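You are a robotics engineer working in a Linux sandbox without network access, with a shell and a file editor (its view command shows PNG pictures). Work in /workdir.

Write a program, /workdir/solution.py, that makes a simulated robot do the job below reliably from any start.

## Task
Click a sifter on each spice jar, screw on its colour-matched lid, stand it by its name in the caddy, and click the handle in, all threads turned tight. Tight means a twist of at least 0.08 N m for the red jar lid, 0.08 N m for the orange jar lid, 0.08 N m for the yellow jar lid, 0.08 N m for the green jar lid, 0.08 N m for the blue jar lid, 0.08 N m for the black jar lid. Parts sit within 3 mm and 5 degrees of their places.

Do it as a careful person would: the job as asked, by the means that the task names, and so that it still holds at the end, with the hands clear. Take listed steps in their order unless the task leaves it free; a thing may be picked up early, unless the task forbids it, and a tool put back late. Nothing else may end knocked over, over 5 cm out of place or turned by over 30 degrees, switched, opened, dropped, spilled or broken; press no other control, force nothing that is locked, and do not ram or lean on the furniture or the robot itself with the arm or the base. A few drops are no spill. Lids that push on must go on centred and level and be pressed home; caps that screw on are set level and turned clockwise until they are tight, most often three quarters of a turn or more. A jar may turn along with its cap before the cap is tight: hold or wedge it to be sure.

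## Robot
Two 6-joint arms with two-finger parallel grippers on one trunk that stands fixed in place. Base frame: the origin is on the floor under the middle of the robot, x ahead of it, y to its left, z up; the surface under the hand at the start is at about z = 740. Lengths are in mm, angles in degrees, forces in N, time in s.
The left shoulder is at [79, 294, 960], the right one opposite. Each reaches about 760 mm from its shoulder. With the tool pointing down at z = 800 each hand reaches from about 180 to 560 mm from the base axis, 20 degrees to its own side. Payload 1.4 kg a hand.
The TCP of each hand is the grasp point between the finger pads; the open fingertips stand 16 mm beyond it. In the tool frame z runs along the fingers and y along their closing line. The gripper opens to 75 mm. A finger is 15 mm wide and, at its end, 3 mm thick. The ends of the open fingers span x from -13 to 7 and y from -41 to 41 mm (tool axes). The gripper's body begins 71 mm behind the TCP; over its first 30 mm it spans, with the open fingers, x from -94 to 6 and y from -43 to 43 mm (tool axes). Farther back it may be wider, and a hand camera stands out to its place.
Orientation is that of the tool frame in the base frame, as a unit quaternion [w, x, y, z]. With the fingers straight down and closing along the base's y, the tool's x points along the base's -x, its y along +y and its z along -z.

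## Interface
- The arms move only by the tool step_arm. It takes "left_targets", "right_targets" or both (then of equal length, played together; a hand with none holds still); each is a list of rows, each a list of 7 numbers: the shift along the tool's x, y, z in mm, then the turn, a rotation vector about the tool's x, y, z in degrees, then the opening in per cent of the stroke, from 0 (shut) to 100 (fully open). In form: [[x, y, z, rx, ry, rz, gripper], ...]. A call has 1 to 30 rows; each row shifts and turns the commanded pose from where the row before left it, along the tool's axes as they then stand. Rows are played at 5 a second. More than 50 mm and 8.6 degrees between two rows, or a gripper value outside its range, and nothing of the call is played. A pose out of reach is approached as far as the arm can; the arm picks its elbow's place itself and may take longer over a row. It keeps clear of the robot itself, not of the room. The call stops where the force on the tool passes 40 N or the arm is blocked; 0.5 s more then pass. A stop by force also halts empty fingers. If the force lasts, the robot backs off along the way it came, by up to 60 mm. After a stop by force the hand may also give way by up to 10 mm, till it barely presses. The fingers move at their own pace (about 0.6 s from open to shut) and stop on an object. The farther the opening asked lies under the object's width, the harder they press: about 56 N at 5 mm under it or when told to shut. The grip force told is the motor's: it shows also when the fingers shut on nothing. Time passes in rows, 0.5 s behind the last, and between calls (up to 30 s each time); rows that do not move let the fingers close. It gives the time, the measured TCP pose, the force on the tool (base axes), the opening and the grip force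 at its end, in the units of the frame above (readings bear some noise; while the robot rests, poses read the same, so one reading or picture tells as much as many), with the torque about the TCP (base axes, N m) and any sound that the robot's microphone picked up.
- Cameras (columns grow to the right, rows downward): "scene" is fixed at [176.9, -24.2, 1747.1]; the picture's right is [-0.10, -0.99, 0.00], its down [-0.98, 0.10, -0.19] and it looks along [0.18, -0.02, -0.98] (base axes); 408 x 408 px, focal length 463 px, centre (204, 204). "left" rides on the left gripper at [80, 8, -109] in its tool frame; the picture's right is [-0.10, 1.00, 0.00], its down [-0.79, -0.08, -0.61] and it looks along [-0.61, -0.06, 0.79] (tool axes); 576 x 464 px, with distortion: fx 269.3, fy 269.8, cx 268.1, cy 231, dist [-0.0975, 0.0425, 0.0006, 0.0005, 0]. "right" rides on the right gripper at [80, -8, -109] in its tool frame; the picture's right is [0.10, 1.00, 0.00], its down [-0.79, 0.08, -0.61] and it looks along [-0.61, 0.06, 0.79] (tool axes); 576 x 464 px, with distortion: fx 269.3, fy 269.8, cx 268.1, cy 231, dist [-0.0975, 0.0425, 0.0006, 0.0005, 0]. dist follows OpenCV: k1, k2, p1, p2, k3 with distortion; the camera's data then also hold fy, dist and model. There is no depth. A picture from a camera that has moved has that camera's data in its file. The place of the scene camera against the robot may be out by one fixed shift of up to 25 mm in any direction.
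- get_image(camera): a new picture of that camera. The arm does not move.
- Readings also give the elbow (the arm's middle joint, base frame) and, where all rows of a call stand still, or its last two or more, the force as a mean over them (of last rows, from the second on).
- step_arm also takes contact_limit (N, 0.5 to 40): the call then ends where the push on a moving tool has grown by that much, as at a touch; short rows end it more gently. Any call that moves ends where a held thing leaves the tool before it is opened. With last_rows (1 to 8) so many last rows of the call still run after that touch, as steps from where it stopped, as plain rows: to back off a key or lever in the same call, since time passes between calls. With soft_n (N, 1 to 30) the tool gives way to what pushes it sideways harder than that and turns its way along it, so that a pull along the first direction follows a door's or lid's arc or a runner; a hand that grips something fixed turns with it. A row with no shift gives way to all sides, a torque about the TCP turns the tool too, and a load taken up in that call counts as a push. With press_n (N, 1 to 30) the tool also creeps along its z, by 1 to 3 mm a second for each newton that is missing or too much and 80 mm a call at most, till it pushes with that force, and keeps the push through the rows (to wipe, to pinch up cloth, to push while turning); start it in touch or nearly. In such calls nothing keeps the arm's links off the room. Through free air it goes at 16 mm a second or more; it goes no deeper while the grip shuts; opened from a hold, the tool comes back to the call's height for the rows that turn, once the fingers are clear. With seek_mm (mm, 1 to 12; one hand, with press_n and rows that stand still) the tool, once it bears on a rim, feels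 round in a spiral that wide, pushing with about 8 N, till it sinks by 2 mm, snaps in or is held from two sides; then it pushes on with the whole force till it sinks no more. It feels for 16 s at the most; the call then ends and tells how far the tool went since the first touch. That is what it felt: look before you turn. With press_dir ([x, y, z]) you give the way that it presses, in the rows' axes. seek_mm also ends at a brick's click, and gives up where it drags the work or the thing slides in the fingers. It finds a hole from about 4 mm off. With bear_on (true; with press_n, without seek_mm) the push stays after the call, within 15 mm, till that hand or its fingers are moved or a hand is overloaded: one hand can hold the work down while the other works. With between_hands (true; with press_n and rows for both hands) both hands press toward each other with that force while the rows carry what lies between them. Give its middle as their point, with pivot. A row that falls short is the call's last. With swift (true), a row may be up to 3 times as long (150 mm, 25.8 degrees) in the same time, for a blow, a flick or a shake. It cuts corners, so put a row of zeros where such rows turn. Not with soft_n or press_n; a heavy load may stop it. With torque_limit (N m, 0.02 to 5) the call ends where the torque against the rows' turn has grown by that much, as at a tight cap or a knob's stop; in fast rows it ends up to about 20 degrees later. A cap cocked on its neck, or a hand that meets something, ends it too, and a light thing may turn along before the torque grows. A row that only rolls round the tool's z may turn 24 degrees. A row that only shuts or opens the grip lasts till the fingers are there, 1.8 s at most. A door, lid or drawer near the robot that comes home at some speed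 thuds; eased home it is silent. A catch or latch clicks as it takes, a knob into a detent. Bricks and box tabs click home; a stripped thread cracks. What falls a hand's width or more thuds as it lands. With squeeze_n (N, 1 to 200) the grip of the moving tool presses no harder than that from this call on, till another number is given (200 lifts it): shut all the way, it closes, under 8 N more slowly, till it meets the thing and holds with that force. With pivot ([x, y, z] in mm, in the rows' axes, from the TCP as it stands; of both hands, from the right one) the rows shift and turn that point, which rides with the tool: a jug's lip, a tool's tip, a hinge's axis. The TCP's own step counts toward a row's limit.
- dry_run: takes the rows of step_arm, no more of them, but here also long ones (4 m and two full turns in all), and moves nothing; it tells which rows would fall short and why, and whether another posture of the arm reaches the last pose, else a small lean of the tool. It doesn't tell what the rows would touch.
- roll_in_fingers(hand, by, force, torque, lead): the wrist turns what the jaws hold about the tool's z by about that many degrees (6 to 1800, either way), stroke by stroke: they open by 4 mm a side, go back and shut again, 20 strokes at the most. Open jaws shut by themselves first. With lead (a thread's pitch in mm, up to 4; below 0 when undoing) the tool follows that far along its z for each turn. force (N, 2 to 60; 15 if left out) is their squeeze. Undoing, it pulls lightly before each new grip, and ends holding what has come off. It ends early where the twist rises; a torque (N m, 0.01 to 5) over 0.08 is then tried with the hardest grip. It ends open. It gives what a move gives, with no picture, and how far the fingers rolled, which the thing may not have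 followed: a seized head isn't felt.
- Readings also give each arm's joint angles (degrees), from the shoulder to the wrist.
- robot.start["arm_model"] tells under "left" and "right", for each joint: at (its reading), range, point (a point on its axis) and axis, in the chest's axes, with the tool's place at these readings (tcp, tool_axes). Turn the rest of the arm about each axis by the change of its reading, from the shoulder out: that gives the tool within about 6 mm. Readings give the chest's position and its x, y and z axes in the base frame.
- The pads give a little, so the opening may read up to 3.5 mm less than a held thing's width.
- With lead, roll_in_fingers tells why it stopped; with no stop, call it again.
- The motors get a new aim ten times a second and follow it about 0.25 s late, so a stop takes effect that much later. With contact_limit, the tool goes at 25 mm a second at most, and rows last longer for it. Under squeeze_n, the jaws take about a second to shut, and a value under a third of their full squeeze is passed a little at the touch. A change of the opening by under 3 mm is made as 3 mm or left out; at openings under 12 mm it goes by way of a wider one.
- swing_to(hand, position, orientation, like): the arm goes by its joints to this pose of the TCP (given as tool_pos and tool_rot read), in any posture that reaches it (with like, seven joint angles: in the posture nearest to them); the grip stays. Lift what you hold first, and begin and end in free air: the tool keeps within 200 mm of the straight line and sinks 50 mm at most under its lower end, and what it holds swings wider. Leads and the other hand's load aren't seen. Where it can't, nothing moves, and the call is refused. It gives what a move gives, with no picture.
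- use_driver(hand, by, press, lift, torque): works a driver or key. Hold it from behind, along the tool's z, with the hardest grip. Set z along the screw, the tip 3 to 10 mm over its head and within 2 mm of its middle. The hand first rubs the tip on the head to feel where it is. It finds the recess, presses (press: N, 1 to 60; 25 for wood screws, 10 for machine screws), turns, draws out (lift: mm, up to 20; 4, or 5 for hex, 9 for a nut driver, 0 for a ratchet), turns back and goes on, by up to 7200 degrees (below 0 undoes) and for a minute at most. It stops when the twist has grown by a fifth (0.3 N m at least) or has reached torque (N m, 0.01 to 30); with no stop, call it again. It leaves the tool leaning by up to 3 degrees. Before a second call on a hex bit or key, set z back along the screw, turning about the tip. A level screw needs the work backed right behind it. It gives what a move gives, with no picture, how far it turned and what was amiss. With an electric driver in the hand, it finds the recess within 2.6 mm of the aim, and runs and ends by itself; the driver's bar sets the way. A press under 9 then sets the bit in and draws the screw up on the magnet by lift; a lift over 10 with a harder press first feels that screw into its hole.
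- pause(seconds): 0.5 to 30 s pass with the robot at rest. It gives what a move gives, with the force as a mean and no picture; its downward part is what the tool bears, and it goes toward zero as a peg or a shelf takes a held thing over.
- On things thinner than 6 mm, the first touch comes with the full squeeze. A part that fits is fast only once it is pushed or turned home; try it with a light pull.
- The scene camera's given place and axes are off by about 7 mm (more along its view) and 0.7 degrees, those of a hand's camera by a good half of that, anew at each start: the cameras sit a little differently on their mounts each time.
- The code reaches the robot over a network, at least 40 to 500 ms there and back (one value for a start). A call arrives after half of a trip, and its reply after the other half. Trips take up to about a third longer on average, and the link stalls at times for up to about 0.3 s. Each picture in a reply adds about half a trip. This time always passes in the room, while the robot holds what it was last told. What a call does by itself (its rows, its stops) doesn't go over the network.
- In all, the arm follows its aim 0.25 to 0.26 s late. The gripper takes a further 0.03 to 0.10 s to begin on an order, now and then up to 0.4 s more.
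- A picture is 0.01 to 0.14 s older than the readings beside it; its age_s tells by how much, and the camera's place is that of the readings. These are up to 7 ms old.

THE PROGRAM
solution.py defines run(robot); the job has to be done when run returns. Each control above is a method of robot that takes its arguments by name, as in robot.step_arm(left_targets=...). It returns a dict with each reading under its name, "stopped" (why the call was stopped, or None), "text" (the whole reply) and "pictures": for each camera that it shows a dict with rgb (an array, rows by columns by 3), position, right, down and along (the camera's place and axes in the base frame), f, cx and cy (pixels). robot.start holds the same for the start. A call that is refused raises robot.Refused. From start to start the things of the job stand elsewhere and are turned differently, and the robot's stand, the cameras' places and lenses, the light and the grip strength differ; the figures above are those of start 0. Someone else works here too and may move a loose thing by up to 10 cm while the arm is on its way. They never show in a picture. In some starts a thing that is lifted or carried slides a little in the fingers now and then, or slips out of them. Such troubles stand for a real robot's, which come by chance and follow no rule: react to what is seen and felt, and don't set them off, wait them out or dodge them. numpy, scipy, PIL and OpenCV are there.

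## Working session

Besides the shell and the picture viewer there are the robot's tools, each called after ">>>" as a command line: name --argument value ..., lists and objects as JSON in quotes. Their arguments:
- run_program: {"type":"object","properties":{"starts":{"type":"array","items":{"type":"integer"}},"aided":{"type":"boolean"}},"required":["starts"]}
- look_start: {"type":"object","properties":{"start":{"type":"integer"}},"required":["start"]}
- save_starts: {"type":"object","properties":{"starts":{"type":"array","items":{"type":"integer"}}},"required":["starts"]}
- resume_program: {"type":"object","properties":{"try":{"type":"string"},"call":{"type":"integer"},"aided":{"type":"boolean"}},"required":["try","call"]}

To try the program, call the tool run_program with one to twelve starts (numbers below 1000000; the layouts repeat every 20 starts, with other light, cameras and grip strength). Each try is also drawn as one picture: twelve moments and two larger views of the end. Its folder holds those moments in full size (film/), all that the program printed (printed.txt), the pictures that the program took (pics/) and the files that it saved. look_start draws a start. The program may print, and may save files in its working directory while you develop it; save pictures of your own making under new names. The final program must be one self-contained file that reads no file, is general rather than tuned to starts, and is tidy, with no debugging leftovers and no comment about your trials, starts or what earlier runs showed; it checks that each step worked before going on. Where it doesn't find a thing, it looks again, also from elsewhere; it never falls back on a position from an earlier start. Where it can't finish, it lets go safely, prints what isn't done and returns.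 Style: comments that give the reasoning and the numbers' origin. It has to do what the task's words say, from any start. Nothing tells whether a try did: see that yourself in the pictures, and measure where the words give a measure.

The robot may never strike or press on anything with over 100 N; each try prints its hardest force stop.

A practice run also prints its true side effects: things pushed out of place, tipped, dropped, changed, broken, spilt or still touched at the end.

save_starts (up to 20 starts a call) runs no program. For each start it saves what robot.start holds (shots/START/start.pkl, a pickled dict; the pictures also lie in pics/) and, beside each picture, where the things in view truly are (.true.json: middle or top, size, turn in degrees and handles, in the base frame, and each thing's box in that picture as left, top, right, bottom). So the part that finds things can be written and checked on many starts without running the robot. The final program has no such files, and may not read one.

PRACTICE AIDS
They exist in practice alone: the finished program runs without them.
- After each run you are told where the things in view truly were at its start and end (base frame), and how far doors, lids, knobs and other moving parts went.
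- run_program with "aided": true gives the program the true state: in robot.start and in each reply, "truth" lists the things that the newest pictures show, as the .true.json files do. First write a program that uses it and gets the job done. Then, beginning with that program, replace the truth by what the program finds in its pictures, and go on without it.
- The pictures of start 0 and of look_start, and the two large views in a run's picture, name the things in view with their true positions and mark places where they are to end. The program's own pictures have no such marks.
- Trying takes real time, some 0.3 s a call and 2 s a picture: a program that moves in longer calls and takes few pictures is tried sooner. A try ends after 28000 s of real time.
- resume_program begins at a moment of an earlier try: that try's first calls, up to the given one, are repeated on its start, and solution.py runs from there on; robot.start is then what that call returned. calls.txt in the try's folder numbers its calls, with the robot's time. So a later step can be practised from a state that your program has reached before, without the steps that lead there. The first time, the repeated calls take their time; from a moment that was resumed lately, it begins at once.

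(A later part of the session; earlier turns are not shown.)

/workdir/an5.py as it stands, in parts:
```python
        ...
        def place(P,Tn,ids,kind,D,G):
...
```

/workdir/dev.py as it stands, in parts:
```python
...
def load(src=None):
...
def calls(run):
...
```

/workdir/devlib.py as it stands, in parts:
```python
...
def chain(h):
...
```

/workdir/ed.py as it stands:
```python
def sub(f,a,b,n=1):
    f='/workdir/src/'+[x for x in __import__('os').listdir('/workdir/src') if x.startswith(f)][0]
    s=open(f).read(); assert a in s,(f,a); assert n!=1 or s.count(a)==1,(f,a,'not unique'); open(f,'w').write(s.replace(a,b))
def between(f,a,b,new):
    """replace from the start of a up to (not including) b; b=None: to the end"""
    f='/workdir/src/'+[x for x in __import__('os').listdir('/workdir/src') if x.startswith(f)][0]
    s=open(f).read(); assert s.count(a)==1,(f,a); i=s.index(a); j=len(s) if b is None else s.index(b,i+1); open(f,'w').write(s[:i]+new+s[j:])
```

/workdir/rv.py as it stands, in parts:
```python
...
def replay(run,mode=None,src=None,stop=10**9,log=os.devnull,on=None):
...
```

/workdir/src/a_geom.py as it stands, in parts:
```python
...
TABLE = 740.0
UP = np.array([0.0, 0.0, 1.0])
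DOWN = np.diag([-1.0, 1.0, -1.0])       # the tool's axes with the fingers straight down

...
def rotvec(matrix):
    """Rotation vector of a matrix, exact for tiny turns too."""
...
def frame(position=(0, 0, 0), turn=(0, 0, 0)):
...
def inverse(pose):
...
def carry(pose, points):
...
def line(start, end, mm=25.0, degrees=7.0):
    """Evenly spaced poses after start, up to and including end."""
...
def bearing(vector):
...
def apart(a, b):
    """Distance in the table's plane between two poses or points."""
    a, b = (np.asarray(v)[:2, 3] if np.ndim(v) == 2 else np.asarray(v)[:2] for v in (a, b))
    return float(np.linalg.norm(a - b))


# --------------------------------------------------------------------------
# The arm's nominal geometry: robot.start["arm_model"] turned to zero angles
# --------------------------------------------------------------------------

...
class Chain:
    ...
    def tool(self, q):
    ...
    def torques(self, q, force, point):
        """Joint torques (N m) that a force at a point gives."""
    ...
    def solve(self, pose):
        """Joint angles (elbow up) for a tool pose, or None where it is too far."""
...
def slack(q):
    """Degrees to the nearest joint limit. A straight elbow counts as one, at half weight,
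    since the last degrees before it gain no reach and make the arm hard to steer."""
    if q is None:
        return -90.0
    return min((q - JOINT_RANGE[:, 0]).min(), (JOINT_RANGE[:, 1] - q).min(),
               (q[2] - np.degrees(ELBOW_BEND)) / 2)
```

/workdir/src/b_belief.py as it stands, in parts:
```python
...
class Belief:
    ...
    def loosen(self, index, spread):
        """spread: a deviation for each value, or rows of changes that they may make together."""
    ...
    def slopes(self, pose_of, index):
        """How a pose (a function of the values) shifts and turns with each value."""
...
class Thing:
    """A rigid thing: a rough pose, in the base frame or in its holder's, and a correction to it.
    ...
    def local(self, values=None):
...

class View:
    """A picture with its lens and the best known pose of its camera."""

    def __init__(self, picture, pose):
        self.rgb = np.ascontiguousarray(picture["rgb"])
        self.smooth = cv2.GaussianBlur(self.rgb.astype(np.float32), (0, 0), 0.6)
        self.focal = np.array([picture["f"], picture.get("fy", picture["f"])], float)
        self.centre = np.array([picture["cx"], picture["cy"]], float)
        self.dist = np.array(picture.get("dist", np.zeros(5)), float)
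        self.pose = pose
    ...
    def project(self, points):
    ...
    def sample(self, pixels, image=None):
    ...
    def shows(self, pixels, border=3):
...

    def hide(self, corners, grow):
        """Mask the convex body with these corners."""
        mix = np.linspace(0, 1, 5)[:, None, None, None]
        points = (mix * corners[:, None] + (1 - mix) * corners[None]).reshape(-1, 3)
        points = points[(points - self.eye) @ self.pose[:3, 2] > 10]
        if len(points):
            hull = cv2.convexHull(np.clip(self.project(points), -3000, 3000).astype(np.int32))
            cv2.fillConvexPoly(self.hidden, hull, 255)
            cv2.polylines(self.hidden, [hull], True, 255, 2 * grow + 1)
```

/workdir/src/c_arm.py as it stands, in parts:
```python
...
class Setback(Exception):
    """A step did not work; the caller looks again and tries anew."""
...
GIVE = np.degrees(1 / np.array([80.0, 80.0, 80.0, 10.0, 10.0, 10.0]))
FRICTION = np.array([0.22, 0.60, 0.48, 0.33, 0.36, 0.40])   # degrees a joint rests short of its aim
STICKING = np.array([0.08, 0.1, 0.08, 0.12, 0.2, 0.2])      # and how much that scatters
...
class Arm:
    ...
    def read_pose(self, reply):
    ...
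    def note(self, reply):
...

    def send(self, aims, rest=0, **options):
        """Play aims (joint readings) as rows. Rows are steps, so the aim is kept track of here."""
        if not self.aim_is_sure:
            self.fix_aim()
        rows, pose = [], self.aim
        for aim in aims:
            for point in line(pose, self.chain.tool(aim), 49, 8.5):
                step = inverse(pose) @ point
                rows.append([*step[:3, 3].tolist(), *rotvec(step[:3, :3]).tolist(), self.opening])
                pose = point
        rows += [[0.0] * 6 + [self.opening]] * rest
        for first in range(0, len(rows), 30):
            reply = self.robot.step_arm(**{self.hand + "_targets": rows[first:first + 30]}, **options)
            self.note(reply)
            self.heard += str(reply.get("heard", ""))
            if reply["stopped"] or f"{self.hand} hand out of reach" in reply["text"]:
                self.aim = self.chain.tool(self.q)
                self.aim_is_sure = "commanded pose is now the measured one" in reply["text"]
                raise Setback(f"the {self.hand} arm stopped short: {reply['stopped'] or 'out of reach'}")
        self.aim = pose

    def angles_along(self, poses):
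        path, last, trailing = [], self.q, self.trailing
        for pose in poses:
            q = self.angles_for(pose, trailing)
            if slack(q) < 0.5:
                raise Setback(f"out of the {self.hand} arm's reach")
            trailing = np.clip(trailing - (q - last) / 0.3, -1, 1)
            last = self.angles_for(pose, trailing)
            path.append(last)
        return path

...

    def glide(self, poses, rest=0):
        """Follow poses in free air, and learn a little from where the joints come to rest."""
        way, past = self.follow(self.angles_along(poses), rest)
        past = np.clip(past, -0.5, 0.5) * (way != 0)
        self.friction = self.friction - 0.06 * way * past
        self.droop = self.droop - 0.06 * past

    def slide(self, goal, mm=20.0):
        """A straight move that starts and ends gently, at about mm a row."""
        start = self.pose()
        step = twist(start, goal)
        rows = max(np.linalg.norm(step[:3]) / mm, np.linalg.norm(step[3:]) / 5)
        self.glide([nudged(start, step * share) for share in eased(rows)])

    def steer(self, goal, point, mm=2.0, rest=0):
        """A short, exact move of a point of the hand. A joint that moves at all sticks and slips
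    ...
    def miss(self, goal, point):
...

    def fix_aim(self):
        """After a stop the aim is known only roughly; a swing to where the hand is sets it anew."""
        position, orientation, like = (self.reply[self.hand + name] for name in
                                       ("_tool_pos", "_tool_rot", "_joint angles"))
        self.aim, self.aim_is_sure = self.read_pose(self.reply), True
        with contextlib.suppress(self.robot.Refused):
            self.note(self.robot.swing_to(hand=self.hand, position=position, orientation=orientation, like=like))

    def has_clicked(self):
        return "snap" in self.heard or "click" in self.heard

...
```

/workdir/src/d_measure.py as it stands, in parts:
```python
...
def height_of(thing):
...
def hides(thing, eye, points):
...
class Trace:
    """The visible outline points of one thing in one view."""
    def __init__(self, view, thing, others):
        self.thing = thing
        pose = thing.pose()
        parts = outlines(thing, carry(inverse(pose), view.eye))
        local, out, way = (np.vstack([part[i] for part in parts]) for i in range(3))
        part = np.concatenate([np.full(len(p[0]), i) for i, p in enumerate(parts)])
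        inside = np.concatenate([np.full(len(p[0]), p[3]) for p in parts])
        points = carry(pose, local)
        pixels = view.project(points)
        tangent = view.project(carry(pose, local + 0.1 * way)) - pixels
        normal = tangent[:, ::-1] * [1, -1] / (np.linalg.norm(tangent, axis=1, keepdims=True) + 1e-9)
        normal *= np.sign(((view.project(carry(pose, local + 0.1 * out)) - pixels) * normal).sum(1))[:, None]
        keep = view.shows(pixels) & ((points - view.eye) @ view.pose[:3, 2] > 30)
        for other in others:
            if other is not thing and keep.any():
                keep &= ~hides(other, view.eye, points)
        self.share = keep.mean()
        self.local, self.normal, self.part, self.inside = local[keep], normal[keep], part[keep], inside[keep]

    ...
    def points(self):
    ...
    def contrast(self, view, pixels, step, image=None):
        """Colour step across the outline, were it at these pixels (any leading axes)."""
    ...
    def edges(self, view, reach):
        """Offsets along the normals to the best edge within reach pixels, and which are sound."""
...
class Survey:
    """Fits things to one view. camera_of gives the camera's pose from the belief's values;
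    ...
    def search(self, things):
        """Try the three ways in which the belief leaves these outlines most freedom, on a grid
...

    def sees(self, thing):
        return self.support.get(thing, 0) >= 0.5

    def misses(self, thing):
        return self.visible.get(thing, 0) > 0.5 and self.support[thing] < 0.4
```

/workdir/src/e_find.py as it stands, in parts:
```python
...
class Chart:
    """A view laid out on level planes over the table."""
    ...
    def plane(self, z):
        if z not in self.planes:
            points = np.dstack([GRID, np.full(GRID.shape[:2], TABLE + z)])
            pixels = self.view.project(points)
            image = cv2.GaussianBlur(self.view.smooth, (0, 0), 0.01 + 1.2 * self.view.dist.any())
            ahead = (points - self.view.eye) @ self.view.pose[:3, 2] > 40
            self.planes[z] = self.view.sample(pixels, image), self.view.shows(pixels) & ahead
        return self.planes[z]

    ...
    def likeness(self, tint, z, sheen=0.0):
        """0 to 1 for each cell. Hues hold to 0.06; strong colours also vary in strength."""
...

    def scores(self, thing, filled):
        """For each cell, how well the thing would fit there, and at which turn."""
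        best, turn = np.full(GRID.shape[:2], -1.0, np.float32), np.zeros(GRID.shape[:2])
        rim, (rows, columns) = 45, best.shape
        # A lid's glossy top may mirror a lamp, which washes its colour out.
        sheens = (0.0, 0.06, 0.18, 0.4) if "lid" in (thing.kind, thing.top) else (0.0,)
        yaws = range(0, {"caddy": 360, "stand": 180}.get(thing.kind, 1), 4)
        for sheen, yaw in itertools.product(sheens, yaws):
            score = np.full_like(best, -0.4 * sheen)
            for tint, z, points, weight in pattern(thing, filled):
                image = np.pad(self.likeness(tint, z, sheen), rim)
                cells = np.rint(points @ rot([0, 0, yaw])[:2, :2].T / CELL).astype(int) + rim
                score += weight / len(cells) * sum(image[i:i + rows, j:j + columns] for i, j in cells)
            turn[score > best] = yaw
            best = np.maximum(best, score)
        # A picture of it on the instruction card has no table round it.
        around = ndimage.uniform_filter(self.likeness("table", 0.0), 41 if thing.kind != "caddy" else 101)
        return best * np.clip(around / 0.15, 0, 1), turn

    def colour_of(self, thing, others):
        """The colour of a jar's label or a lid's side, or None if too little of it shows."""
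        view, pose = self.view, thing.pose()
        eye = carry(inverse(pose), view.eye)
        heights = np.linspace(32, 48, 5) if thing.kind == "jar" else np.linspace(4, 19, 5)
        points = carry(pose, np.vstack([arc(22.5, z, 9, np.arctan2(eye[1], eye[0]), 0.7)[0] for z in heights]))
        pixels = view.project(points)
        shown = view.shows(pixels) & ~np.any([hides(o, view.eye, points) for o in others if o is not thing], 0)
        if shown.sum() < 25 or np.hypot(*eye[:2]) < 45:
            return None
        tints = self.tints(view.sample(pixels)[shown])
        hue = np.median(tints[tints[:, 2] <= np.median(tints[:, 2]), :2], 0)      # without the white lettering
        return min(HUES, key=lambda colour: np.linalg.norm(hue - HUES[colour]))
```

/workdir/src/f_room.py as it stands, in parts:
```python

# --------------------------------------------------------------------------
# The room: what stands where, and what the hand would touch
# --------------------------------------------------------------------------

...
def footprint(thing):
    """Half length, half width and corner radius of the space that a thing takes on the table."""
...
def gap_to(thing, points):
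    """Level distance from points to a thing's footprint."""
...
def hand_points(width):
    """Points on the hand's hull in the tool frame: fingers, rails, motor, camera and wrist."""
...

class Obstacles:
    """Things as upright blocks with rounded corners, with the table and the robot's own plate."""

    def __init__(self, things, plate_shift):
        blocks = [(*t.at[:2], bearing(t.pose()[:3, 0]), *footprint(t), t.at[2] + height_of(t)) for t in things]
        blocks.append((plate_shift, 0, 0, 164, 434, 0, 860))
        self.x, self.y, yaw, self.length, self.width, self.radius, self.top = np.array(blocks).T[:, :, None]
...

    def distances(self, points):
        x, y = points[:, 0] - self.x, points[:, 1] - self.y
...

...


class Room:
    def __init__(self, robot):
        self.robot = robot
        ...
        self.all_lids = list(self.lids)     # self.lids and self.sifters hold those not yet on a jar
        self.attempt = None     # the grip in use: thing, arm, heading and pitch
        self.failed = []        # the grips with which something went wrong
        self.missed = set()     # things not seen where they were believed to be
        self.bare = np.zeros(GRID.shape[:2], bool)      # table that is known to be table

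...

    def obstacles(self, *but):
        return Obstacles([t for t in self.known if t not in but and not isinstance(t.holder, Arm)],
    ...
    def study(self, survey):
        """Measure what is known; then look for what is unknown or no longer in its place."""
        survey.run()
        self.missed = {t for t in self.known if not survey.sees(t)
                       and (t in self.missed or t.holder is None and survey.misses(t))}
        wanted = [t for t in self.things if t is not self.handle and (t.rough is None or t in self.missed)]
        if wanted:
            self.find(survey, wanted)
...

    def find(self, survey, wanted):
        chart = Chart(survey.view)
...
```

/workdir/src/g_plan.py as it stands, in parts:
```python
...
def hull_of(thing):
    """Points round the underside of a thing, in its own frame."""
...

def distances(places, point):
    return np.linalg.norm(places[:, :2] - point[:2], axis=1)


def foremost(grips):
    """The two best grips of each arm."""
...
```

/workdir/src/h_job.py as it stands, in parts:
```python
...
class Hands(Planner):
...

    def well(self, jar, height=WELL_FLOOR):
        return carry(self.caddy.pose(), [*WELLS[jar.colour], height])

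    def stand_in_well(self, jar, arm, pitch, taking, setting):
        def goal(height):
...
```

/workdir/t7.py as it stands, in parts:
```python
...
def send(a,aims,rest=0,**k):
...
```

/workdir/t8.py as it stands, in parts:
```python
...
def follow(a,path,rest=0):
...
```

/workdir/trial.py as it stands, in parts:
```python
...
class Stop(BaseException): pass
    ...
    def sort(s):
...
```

View /workdir/v/a.png

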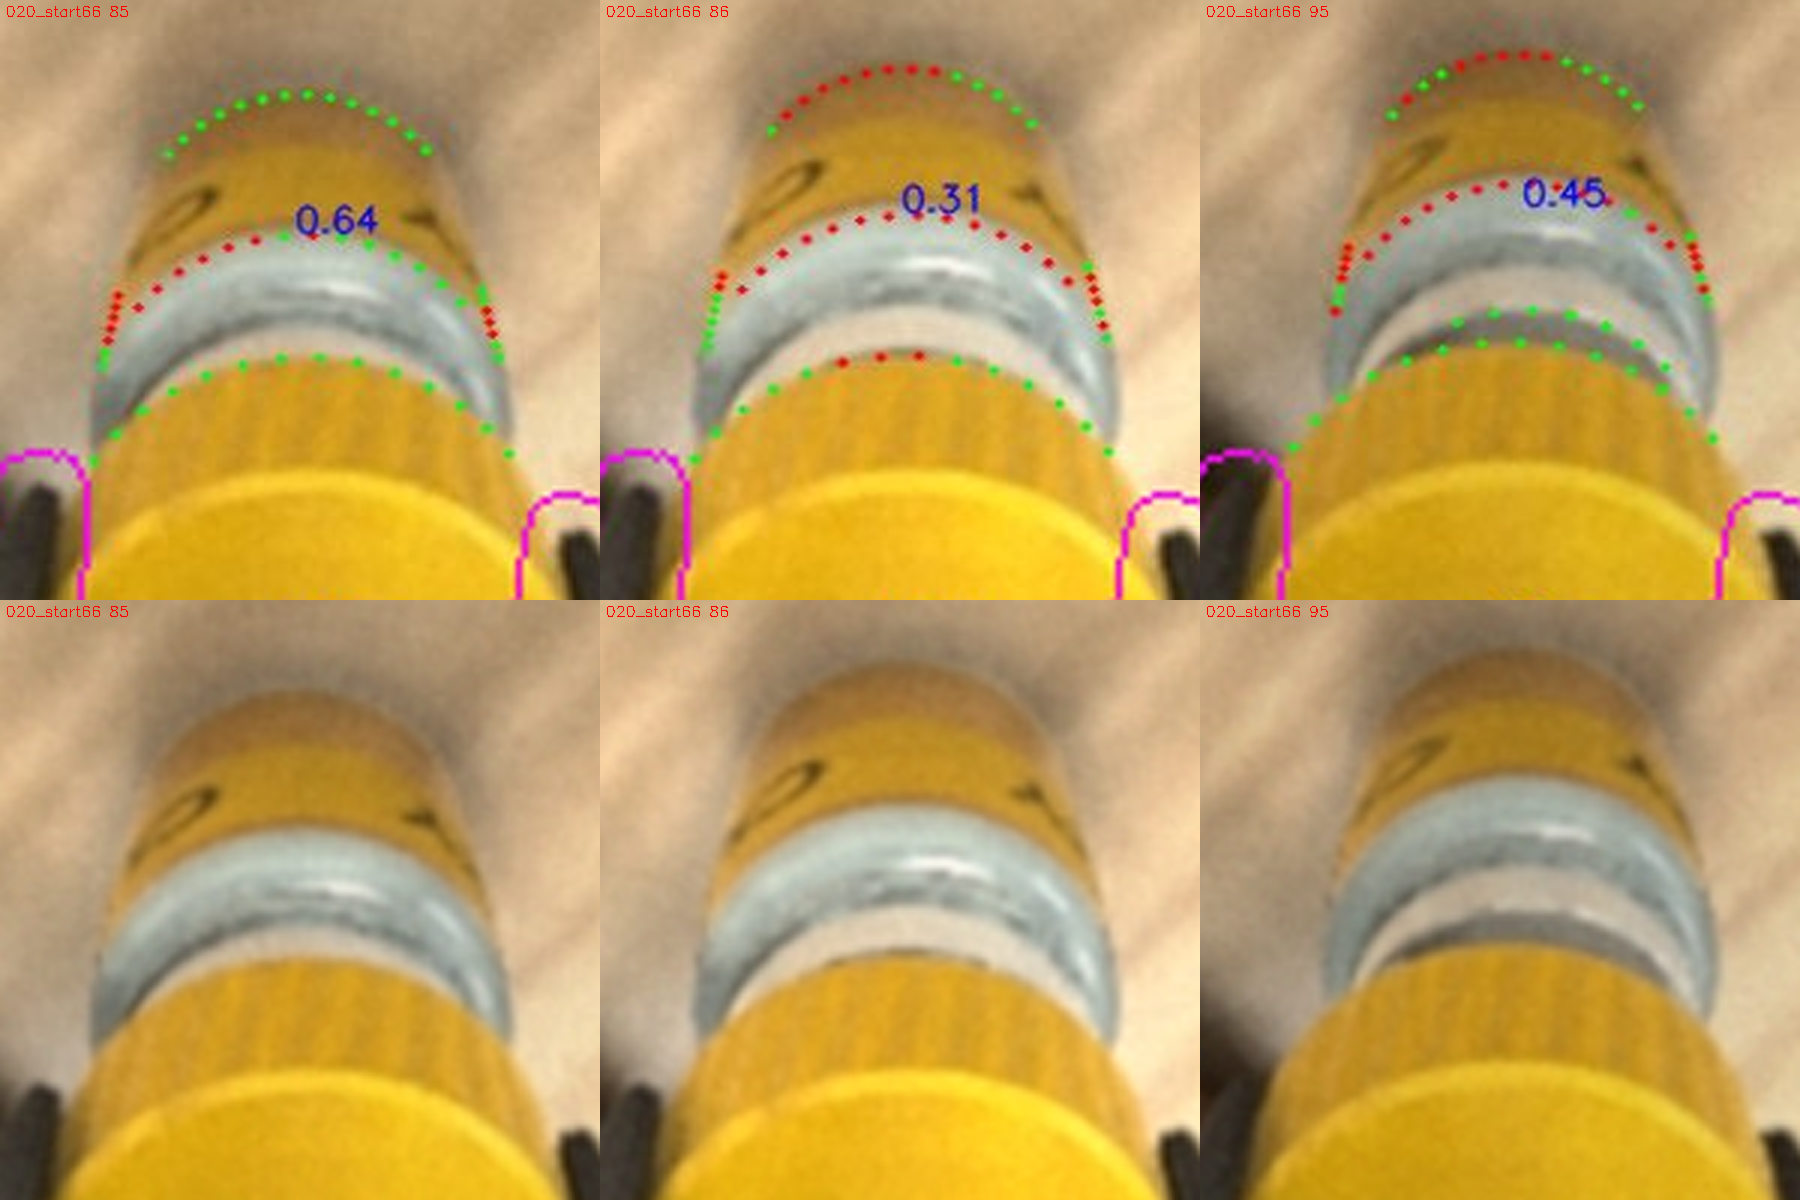

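```bash
cd /workdir && cat > res2.py <<'E'
"""collect views of jars from replays: /tmp/jv_<run>.pkl"""
from rv import *
run=sys.argv[1]; out=[]
def on(S,j,sv,R):
    v=sv.view
    if not v.dist.any(): return
    for t in sv.things:
        if t.kind!='jar' or t.rough is None or sv.support.get(t,0)<.3: continue
        pose=t.pose(); eye=S.carry(S.inverse(pose),v.eye)
        if np.linalg.norm(eye-[0,0,50])>330: continue
        tw=np.arctan2(eye[1],eye[0]); rec=dict(colour=t.colour,top=t.top,held=isinstance(t.holder,S.Arm),eye=eye,sup=sv.support[t],k=R.k,fast=t.fast)
        near=np.arccos(min(1,23/max(np.hypot(*eye[:2]),1)))
        for name,(r,z) in dict(bot=(22.4,5.2),lab0=(22.4,28.5),lab1=(22.4,52.5),sp=(22.4,56),sif0=(19,72.3),sif1=(18.8,81.3),lid0=(22.6,S.height_of(t)-22),mouth=(14.35,80)).items():
            if near<.8 or name[:3]=='sif' and t.top!='sifter' or name=='lid0' and t.top!='lid' or name=='mouth' and t.top: continue
            part=S.arc(r,z,14,tw,.7*near); o=S.outlines; S.outlines=lambda *a:[part]; tr=S.Trace(v,t,sv.things); S.outlines=o
            if len(tr)<7: continue
            off,ok=tr.edges(v,2.5); P=tr.points(); px=v.project(P); out_=tr.local*[1,1,0]/r
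            dr=((v.project(S.carry(pose,tr.local+.1*out_))-px)*tr.normal).sum(1)*10; dz=((v.project(S.carry(pose,tr.local+[0,0,.1]))-px)*tr.normal).sum(1)*10
            rec[name]=np.c_[off,ok,dr,dz,tr.contrast(v,px+off[:,None]*tr.normal,.5)]
        out.append(rec)
replay(run,on=on,stop=800); pickle.dump(out,open(f'/tmp/jv_{run}.pkl','wb'))
E
export OMP_NUM_THREADS=1; (for s in 60 61 66 ; do python res2.py 020_start$s >/dev/null; done) & (for s in 65 68 71; do python res2.py 020_start$s > /dev/null; done); wait; cat > res3.py <<'E'
import pickle,glob,numpy as np
np.set_printoptions(precision=2,suppress=True)
D=[r for f in glob.glob('/tmp/jv_*.pkl') for r in pickle.load(open(f,'rb'))]
for name in 'bot lab0 lab1 sp sif0 sif1 lid0 mouth'.split():
    for col in ('red','orange','yellow','green','blue','black',None):
        if col and name in 'sif0 sif1 lid0 mouth'.split(): continue
        R=[r for r in D if name in r and col in (None,r['colour']) and not r['held']]
        if not R: continue
        A=np.vstack([r[name] for r in R]); el=np.concatenate([[np.degrees(np.arctan2(r['eye'][2]-40,np.hypot(*r['eye'][:2])-22))]*len(r[name]) for r in R]); ok=A[:,1]>0
        w=ok*1.
        for _ in range(8): x=np.linalg.lstsq(A[:,2:4]*w[:,None],A[:,0]*w,rcond=None)[0]; e=A[:,0]-A[:,2:4]@x; w=ok/np.sqrt(1+(e/.4)**2)**1.5
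        print(name,col,len(A),'sound %.2f'%ok.mean(),'c %.0f'%np.median(A[:,4]),'dr,dz',x,'in.9: %.2f -> %.2f'%((ok&(abs(A[:,0])<.9)).mean(),(ok&(abs(e)<.9)).mean()),'by elev',np.array([np.median(A[ok&(el>a)&(el<=b),0]) if (ok&(el>a)&(el<=b)).any() else np.nan for a,b in ((-90,25),(25,45),(45,60),(60,90))]))
E
python res3.py
```

```text
bot red 2446 sound 0.97 c 26 dr,dz [-0.18 -0.33] in.9: 0.95 -> 0.95 by elev [ 0.18  0.06  0.01 -0.12]
bot orange 2604 sound 0.98 c 22 dr,dz [-0.13 -0.22] in.9: 0.93 -> 0.93 by elev [ 0.14  0.04 -0.01 -0.09]
bot yellow 3554 sound 0.97 c 16 dr,dz [-0.04 -0.04] in.9: 0.83 -> 0.83 by elev [ 0.15  0.04 -0.04  0.09]
bot green 1996 sound 0.99 c 25 dr,dz [-0.19 -0.36] in.9: 0.98 -> 0.98 by elev [ 0.21  0.06 -0.   -0.13]
bot blue 2669 sound 0.63 c 11 dr,dz [0.68 0.33] in.9: 0.29 -> 0.40 by elev [0.34 0.32 1.14 0.87]
bot black 2224 sound 0.99 c 29 dr,dz [-0.22 -0.3 ] in.9: 0.98 -> 0.98 by elev [ 0.25  0.   -0.06 -0.18]
bot None 15493 sound 0.92 c 21 dr,dz [-0.14 -0.23] in.9: 0.81 -> 0.80 by elev [ 0.18  0.05 -0.   -0.07]
lab0 red 2853 sound 0.73 c 13 dr,dz [0.2 0.5] in.9: 0.61 -> 0.61 by elev [-0.52 -0.25 -0.08 -0.04]
lab0 orange 3179 sound 0.55 c 10 dr,dz [0.2  0.39] in.9: 0.42 -> 0.42 by elev [-0.53 -0.04  0.   -0.07]
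lab0 yellow 4104 sound 0.64 c 10 dr,dz [0.23 0.45] in.9: 0.50 -> 0.50 by elev [-0.41 -0.15 -0.04  0.06]
lab0 green 2292 sound 0.93 c 19 dr,dz [0.19 0.5 ] in.9: 0.78 -> 0.79 by elev [-0.45 -0.26 -0.16 -0.03]
lab0 blue 3416 sound 1.00 c 49 dr,dz [0.1  0.39] in.9: 0.97 -> 0.97 by elev [-0.34 -0.23 -0.16 -0.02]
lab0 black 2520 sound 0.97 c 27 dr,dz [0.1  0.47] in.9: 0.85 -> 0.84 by elev [-0.44 -0.29 -0.25 -0.14]
lab0 None 18364 sound 0.79 c 16 dr,dz [0.15 0.44] in.9: 0.67 -> 0.67 by elev [-0.42 -0.22 -0.13 -0.04]
lab1 red 2783 sound 0.73 c 43 dr,dz [-0.89 -0.43] in.9: 0.29 -> 0.38 by elev [-0.61 -0.61 -1.58 -1.42]
lab1 orange 3117 sound 0.65 c 35 dr,dz [-0.68  1.12] in.9: 0.20 -> 0.40 by elev [-0.66 -0.95 -1.93 -1.55]
lab1 yellow 3908 sound 0.62 c 24 dr,dz [-0.67 -0.16] in.9: 0.27 -> 0.37 by elev [-0.54 -0.64 -1.72 -1.28]
lab1 green 2353 sound 0.93 c 33 dr,dz [-0.92 -0.72] in.9: 0.49 -> 0.59 by elev [-0.43 -0.32 -0.32 -1.46]
lab1 blue 3477 sound 1.00 c 56 dr,dz [0.18 0.18] in.9: 0.99 -> 1.00 by elev [-0.11 -0.02  0.06  0.18]
lab1 black 2353 sound 0.97 c 41 dr,dz [-0.27 -0.06] in.9: 0.62 -> 0.66 by elev [-0.24 -0.19 -0.34 -0.98]
lab1 None 17991 sound 0.80 c 39 dr,dz [-0.24 -0.05] in.9: 0.47 -> 0.51 by elev [-0.3  -0.31 -0.34 -0.93]
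sp red 2768 sound 1.00 c 53 dr,dz [0.12 0.1 ] in.9: 0.97 -> 0.98 by elev [0.26 0.04 0.06 0.14]
sp orange 3096 sound 1.00 c 45 dr,dz [0.   0.02] in.9: 0.98 -> 0.98 by elev [ 0.09  0.04 -0.05 -0.  ]
sp yellow 3884 sound 1.00 c 33 dr,dz [-0.    0.08] in.9: 0.92 -> 0.92 by elev [ 0.   -0.07 -0.12  0.04]
sp green 2341 sound 1.00 c 47 dr,dz [0.09 0.14] in.9: 0.97 -> 0.97 by elev [ 0.08 -0.06 -0.03  0.09]
sp blue 3523 sound 0.86 c 47 dr,dz [1.27 0.58] in.9: 0.11 -> 0.45 by elev [-1.07 -0.01  1.91  1.78]
sp black 2311 sound 1.00 c 56 dr,dz [0.08 0.09] in.9: 0.95 -> 0.96 by elev [ 0.14  0.05 -0.04  0.13]
sp None 17923 sound 0.97 c 45 dr,dz [0.07 0.11] in.9: 0.79 -> 0.80 by elev [ 0.08 -0.   -0.03  0.17]
sif0 None 5129 sound 0.97 c 26 dr,dz [-0.25 -0.14] in.9: 0.76 -> 0.74 by elev [ 0.57  0.06 -0.17 -0.22]
sif1 None 4490 sound 0.97 c 54 dr,dz [-0.1 -0.4] in.9: 0.85 -> 0.87 by elev [-0.14  0.42  0.36  0.1 ]
lid0 None 7268 sound 0.99 c 46 dr,dz [-0.1   0.08] in.9: 0.94 -> 0.95 by elev [-0.01 -0.17 -0.22 -0.24]
mouth None 3786 sound 1.00 c 88 dr,dz [0.16 0.22] in.9: 0.97 -> 0.97 by elev [-0.24 -0.2  -0.04  0.11]
```

```bash
cd /workdir && cat > t13.py <<'E'
import dev,numpy as np,re
S=dev.load()
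def rp(rep,h):
    w,x,y,z=rep[h+'_tool_rot']; s=np.linalg.norm([x,y,z]); return S.frame(rep[h+'_tool_pos'],np.degrees(2*np.arctan2(s,w))*np.array([x,y,z])/s)
f=lambda r:S.frame([round(x,1) for x in r[:3]],[round(x,2) for x in r[3:6]])
O=S.Obstacles([],0); hull=S.hand_points(46); cam=hull[:,0]>20
rows=[]
for s in range(60,72):
    C=dev.calls(f'020_start{s}')
    for h in ('left','right'):
        pose=rp(C[0][2],h); foot=np.array([60,300*S.SIDE[h]]); ch=S.Chain(h)
        for i,(n,kw,rep) in enumerate(C):
            if i==0 or 'refused' in rep: continue
            if n=='swing_to' and kw['hand']==h: pose=rp({h+'_tool_rot':kw['orientation'],h+'_tool_pos':kw['position']},h)
            if n=='step_arm' and h+'_targets' in kw:
                m=[]
                for r in kw[h+'_targets']:
                    pose=pose@f(r); P=S.carry(pose,hull); d=O.distances(P)
                    m.append((d[~cam].min(),d[cam].min(),np.linalg.norm(P[:,:2]-foot,axis=1).min(),S.slack(ch.solve(pose))))
                m=np.min(m,0); bad='out of reach' in rep['text'] or bool(rep['stopped'] and 'left the tool' not in rep['stopped'])
                why=re.search(r'out of reach.*',rep['text']); rows.append((s,i,h[0],bad,m,(rep['stopped'] or '')[15:75],why[0][:110] if why else '',pose[:3,3].round()))
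                if rep['stopped']: pose=rp(rep,h)
n=0
for r in rows:
    if r[3] and (r[0]!=69 or n<5): print(*r[:3],r[4].round(),r[7],r[5],'|',r[6]); n+=r[0]==69
G=np.array([r[4] for r in rows if not r[3]]); print('good: lowest',np.sort(G,0)[[0,3,10,30,100,300]].round())
E
python t13.py
```

```text
60 653 l [210. 202. 385.  22.] [441. -56. 817.]  | out of reach, approached as far as the arm can: row 1 (row 1: the arm can't take that pose from this posture; 
62 766 l [76. 64. 56. 25.] [255. 266. 865.]  | out of reach, approached as far as the arm can: row 15 (row 15: the arm would meet the robot's body; short by 
62 885 l [218. 166. 366.  27.] [446. -26. 819.]  | out of reach, approached as far as the arm can: row 1 (row 1: the arm can't take that pose from this posture; 
62 233 r [212. 265. 367.  25.] [ 438. -120.  713.] 6 (right hand): the arm was blocked; the commanded pose is n | 
62 249 r [187. 281. 353.  25.] [ 422. -124.  716.] 8 (right hand): the arm was blocked (hand on something outsi | 
62 259 r [188. 282. 354.  25.] [ 423. -123.  721.] 8 (right hand): the arm was blocked; the commanded pose is n | 
62 276 r [207. 256. 358.  28.] [ 433. -125.  713.] 4 (right hand): the arm was blocked (hand on something outsi | 
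62 286 r [190. 281. 351.  25.] [ 423. -130.  726.] 8 (right hand): the arm was blocked; the commanded pose is n | 
62 297 r [205. 255. 354.  29.] [ 432. -132.  708.] 6 (right hand): the arm was blocked (hand on something outsi | 
62 744 r [296. 233. 393.  19.] [520. -34. 821.]  | out of reach, approached as far as the arm can: row 1 (row 1: the arm can't take that pose from this posture; 
64 1517 l [243. 274. 408. -90.] [466. -82. 961.] 13 (left hand): the force on the tool passed its limit at 40 | 
64 1529 l [392. 369. 455.   2.] [637. 108. 954.] 2 (left hand): the force on the tool passed its limit at 40  | 
64 1530 l [388. 366. 452.   3.] [637. 108. 955.] 2 (left hand): the force on the tool passed its limit at 40  | 
64 1531 l [383. 361. 445. -90.] [637. 107. 954.] 4 (left hand): the force on the tool passed its limit at 40  | 
65 70 r [52. 84. 60.  9.] [ 233. -361.  861.]  | out of reach, approached as far as the arm can: row 28 (row 28: the arm would meet the robot's body; short by 
65 438 r [ 83.  87. 189.  45.] [ 310. -275.  766.] 3 (right hand): the force on the tool passed its limit at 40 | 
65 449 r [ 81.  83. 186.  44.] [ 307. -285.  765.] 3 (right hand): the force on the tool passed its limit at 42 | 
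65 464 r [ 75.  99. 179.  30.] [ 294. -286.  773.] 5 (right hand): the force on the tool passed its limit at 40 | 
65 571 r [ 0. 28. 99. 23.] [ 204. -250.  798.]  | out of reach, approached as far as the arm can: row 3 (row 3: the arm would meet the robot's body; short by 2.
65 665 r [48. 88. 62. 27.] [ 229. -221.  867.]  | out of reach, approached as far as the arm can: row 13 (row 13: the arm would meet the robot's body; short by 
66 291 r [217. 238. 326.  35.] [ 435. -241.  725.] 5 (right hand): the force on the tool passed its limit at 40 | 
66 347 r [ 91. 164. 218.  26.] [ 324. -235.  768.] 5 (right hand): the force on the tool passed its limit at 40 | 
67 44 r [120.  38. 147.  38.] [ 332. -376.  786.] 17 (right hand): the force on the tool passed its limit at 4 | 
69 324 l [ 75.   2. 353.  22.] [269. -73. 699.] 6 (left hand): the arm was blocked; the commanded pose is no | 
69 338 l [ 69.   1. 353.  26.] [267. -45. 717.] 8 (left hand): the arm was blocked; the commanded pose is no | 
69 349 l [ 85.   2. 359.  27.] [273. -56. 700.] 5 (left hand): the force on the tool passed its limit at 40  | 
69 361 l [ 54.   0. 346.  26.] [250. -46. 731.]  | out of reach, approached as far as the arm can: row 4 (row 4: the arm would meet the robot's body; short by 14
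69 371 l [ 56.   0. 345.  26.] [252. -45. 731.]  | out of reach, approached as far as the arm can: row 5 (row 5: the arm would meet the robot's body; short by 18
good: lowest [[  0.   1.  65. -90.]
 [  4.  12.  79. -90.]
 [ 10.  13.  83.   1.]
 [ 15.  17.  87.   3.]
 [ 19.  26. 104.   5.]
 [ 30.  39. 124.   7.]]
```

```bash
cd /workdir && cat > p1.py <<'E'
from ed import *
# ---- geometry
sub('a_','''    """Degrees to the nearest joint limit. A straight elbow counts as one, at half weight,
    since the last degrees before it gain no reach and make the arm hard to steer."""''',
'''    """Degrees to the nearest joint limit. An elbow 13 degrees from straight counts as one, at half
    weight: straighter, it gains under 4 mm of reach, and the controller's force reckoning runs wild."""''')
sub('a_','(q[2] - np.degrees(ELBOW_BEND)) / 2)','(q[2] - np.degrees(ELBOW_BEND) - 13) / 2)')
sub('a_','''UP = np.array([0.0, 0.0, 1.0])
''','''PLATE_EDGE, PLATE_TOP = 164.0, 860.0    # the robot's own base plate
UP = np.array([0.0, 0.0, 1.0])
''')
# ---- views
sub('b_','''class View:
''','''def behind_plate(eye, points):
    """Which points the plate hides from a camera over it; the robot may stand 10 mm further out."""
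    ahead = PLATE_EDGE + 10 - eye[0]
    share = ahead / np.maximum(points[..., 0] - eye[0], 1e-6)
    return (ahead > 0) & (eye[2] + share * (points[..., 2] - eye[2]) < PLATE_TOP)


class View:
''')
sub('b_','''    def hide(self, corners, grow):''','''    def faces(self, points):
        return ((points - self.eye) @ self.pose[:3, 2] > 35) & ~behind_plate(self.eye, points)

    def hide(self, corners, grow):''')
sub('d_','keep = view.shows(pixels) & ((points - view.eye) @ view.pose[:3, 2] > 30)','keep = view.shows(pixels) & view.faces(points)')
sub('e_','''            ahead = (points - self.view.eye) @ self.view.pose[:3, 2] > 40
            self.planes[z] = self.view.sample(pixels, image), self.view.shows(pixels) & ahead
''','''            self.planes[z] = self.view.sample(pixels, image), self.view.shows(pixels) & self.view.faces(points)
''')
sub('e_','''        shown = view.shows(pixels) & ~np.any([hides(o, view.eye, points) for o in others if o is not thing], 0)
''','''        shown = view.shows(pixels) & view.faces(points)
        shown &= ~np.any([hides(other, view.eye, points) for other in others if other is not thing], 0)
''')
between('d_','    def sees(self, thing):','\n\n# ------' if False else None,'''    def sees(self, thing):
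        """What sits in a thing hides much of it, but vouches for it."""
        return any(share >= 0.5 for seen, share in self.support.items() if thing in (seen, seen.holder))

    def misses(self, thing):
        return self.visible.get(thing, 0) > 0.5 and self.support[thing] < 0.4 and not self.sees(thing)
''')
# ---- arm
sub('c_','FRICTION = np.array([0.22, 0.60, 0.48, 0.33, 0.36, 0.40])','FRICTION = np.array([0.24, 0.70, 0.50, 0.35, 0.37, 0.40])')
between('c_','    def send(self','    def angles_along','''    def send(self, aims, rest=0, **options):
        """Play aims (joint readings) as rows. Rows are steps, so the aim is kept track of here,
        rounded as the controller rounds them; else the two would drift apart by millimetres."""
        rows = []
        for aim in aims:
            for point in line(self.aim, self.chain.tool(aim), 49, 8.5):
                step = inverse(self.aim) @ point
                shift, turn = step[:3, 3].round(1), rotvec(step[:3, :3]).round(2)
                rows.append([*shift.tolist(), *turn.tolist(), self.opening])
                self.aim = self.aim @ frame(shift, turn)
        rows += [[0.0] * 6 + [self.opening]] * rest
        for first in range(0, len(rows), 30):
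            reply = self.robot.step_arm(**{self.hand + "_targets": rows[first:first + 30]}, **options)
            self.note(reply)
            self.heard += str(reply.get("heard", ""))
            self.aim_is_sure &= "out of reach" not in reply["text"]
            if reply["stopped"]:
                self.fix_aim()
                raise Setback(f"the {self.hand} arm {reply['stopped'].split(';')[0]}")

    def fix_aim(self):
        """After a stop or a pose out of reach, the aim is known only roughly; a swing to where
        the hand is sets it anew."""
        position, orientation, like = (self.reply[self.hand + name] for name in
                                       ("_tool_pos", "_tool_rot", "_joint angles"))
        self.aim, self.aim_is_sure = self.read_pose(self.reply), False
        with contextlib.suppress(self.robot.Refused):
            self.note(self.robot.swing_to(hand=self.hand, position=position, orientation=orientation, like=like))
            self.aim_is_sure = True

''')
between('c_','    def glide(self','    def slide(self','''    def glide(self, poses, rest=0):
        """Follow poses in free air, and learn a little from where the joints come to rest."""
        if not self.aim_is_sure:
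            self.fix_aim()
        way, past = self.follow(self.angles_along(poses), rest)
        past = np.clip(past, -0.5, 0.5) * (way != 0)
        self.friction = self.friction - 0.06 * way * past
        self.droop = self.droop - 0.06 * past
        if poses and np.linalg.norm(self.miss(poses[-1], np.zeros(3))) > 20:
            raise Setback(f"the {self.hand} arm didn't get to where it was sent")

''')
between('c_','''    def fix_aim(self):
        """After a stop the aim''','    def has_clicked','''    def pushing_aim(self, pose, force):
        """Where the aim lies while the hand pushes down with this force."""
        q = self.chain.solve(pose)
        return self.chain.tool(q + GIVE * self.chain.torques(q, -force * UP, pose[:3, 3]))

''')
# ---- room
between('f_','class Obstacles:','    def distances','''def hull_of(arm):
    """Points on the hand and round the underside of what it holds, in the tool frame."""
    points, held = hand_points(max(arm.width, arm.opening * STROKE / 100)), arm.held
    if held is None:
        return points
    if held.kind == "handle":
        load = np.array([[x, 0, z] for x in (-LEG_X, LEG_X) for z in (0, 40)], float)
    else:
        load = np.vstack([arc(footprint(held)[2], 0, 10)[0], np.zeros(3)])
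    return np.vstack([points, carry(held.local(), load)])


class Obstacles:
    """Things as upright blocks with rounded corners, with the table, the robot's plate and its arms' feet."""

    def __init__(self, things, robot_shift):
        blocks = [(*t.at[:2], bearing(t.pose()[:3, 0]), *footprint(t), t.at[2] + height_of(t)) for t in things]
        blocks += [(robot_shift, 0, 0, PLATE_EDGE, 434, 0, PLATE_TOP)]
        blocks += [(robot_shift + 60, 300 * side, 0, 0, 0, 66, 1010) for side in SIDE.values()]
        self.x, self.y, yaw, self.length, self.width, self.radius, self.top = np.array(blocks).T[:, :, None]
        self.cos, self.sin = np.cos(np.radians(yaw)), np.sin(np.radians(yaw))

''')
sub('f_','''        self.attempt = None     # the grip in use: thing, arm, heading and pitch
        self.failed = []        # the grips with which something went wrong
''','''        self.attempt = None     # what a hand is about to do
        self.failed = []        # the attempts in which something went wrong
''')
sub('f_','''        """Measure what is known; then look for what is unknown or no longer in its place."""
        survey.run()
''','''        """Measure what is known; then look for what is unknown or no longer in its place."""
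        survey.run()
        for thing in self.known:
            if thing.holder is None and survey.visible.get(thing, 0) > 0.25 and not survey.sees(thing):
                self.confirm(survey, thing, thing.pose())       # it may only have been nudged
''')
between('f_','    def find(self',None,'''    def floors(self, thing):
        """The heights over the table at which a thing may stand, and where: a dropped jar may also be on the caddy."""
        if thing.fast and self.caddy in self.known:
            in_well = np.min([distances(GRID, self.well(jar)) for jar in self.jars], 0) < 7
            on_top = (gap_to(self.caddy, GRID) <= 0) & ~in_well
            return {0.0: gap_to(self.caddy, GRID) > 15, WELL_FLOOR: in_well, CADDY_SIZE[2]: on_top}
        return {0.0: True}

    def find(self, survey, wanted):
        chart = Chart(survey.view)
        if chart.table is None:
            return
        filled = [jar.colour for jar in self.jars if jar.holder is self.caddy]
        scores = {}
        for thing in wanted:
            for floor, where in self.floors(thing).items():
                score, turn = chart.scores(thing, floor, filled)
                scores[thing, floor] = score * where, turn
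        for _ in range(len(wanted) + 8):
            placed = [t for t in self.known if t not in wanted and t.holder is None]
            free = np.min([gap_to(t, GRID) for t in placed] + [np.full(GRID.shape[:2], 99)], 0)
            options = []
            for (thing, floor), (score, turn) in scores.items():
                # A thing is moved by 10 cm at most, and like things are laid out together.
                near = [thing] if thing.rough is not None else [t for t in placed if t.kind == thing.kind]
                stray = np.min([gap_to(t, GRID) for t in near], 0) if near else 0
                merit = score - np.maximum(stray - 130, 0) / 1500
                merit *= (floor > 0) | (free > sum(footprint(thing)[1:]) - 8)
                cell = np.unravel_index(merit.argmax(), merit.shape)
                if thing in wanted and merit[cell] > 0.4:
                    # The caddy goes first, as parts of it look like the stand, and the black lid last.
                    rank = {"caddy": 1, "black lid": -1}.get(str(thing), 0)
                    options.append((rank + merit[cell], thing, floor, cell, turn[cell]))
            if not options:
                return
            _, thing, floor, cell, yaw = max(options, key=lambda option: option[0])
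            if self.confirm(survey, thing, frame([*GRID[cell], TABLE + floor], [0, 0, yaw])):
                wanted.remove(thing)
                thing.votes.clear()
            else:
                scores[thing, floor][0][distances(GRID, GRID[cell]) < 20] = 0

    def confirm(self, survey, thing, pose):
        """Accept that a thing stands at about this pose if its outline fits there."""
        belief, camera = self.belief, survey.view.pose
        before = thing.rough, thing.holder, belief.mean.copy(), belief.cov.copy()
        thing.put(pose, Thing.ON_TABLE * 3)
        check = Survey(belief, survey.view, lambda values: camera, [], self.known).run([thing])
        # The caddy's colours can't be mistaken; wood on wood and glass have faint edges.
        if check.support.get(thing, 0) < {"caddy": 0.45, "stand": 0.5, "jar": 0.58}.get(thing.kind, 0.66):
            thing.rough, thing.holder, belief.mean, belief.cov = before
            return False
        survey.support[thing], survey.visible[thing] = check.support[thing], check.visible[thing]
        self.missed.discard(thing)
        top = thing.at + UP * height_of(thing)

        def placed_by(values):
            error = survey.camera_of(values) @ inverse(camera)
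            eye, way = carry(error, camera[:3, 3]), error[:3, :3] @ (top - camera[:3, 3])
            return frame(eye + way * (top[2] - eye[2]) / way[2], [0, 0, rotvec(error[:3, :3])[2]])

        belief.loosen(thing.index, Thing.ON_TABLE * 1.5)
        belief.tie(thing.index, belief.slopes(placed_by, survey.camera_index))
        return True
''')
sub('f_','''    def obstacles(self, *but):''','''    def well(self, jar, height=WELL_FLOOR):
        return carry(self.caddy.pose(), [*WELLS[jar.colour], height])

    def obstacles(self, *but):''')
sub('h_','''    def well(self, jar, height=WELL_FLOOR):
        return carry(self.caddy.pose(), [*WELLS[jar.colour], height])

''','')
sub('g_','''def distances(places, point):
    return np.linalg.norm(places[:, :2] - point[:2], axis=1)


''','')
sub('a_','''    return float(np.linalg.norm(a - b))
''','''    return float(np.linalg.norm(a - b))


def distances(places, point):
    return np.linalg.norm(places[..., :2] - point[:2], axis=-1)
''')
sub('e_','def scores(self, thing, filled):\n        """For each cell, how well the thing would fit there, and at which turn."""',
 'def scores(self, thing, floor, filled):\n        """For each cell, how well the thing would fit there, floor mm over the table, and at which turn."""')
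sub('e_','image = np.pad(self.likeness(tint, z, sheen), rim)','image = np.pad(self.likeness(tint, floor + z, sheen), rim)')
sub('e_','''        around = ndimage.uniform_filter(self.likeness("table", 0.0), 41 if thing.kind != "caddy" else 101)
''','''        around = ndimage.uniform_filter(self.likeness("table", 0.0), 101 if floor or thing.kind == "caddy" else 41)
''')
E
python p1.py && grep -n "caddy\": 0" src/f_room.py
```

```text
227:        if check.support.get(thing, 0) < {"caddy": 0.45, "stand": 0.5, "jar": 0.58}.get(thing.kind, 0.66):
```

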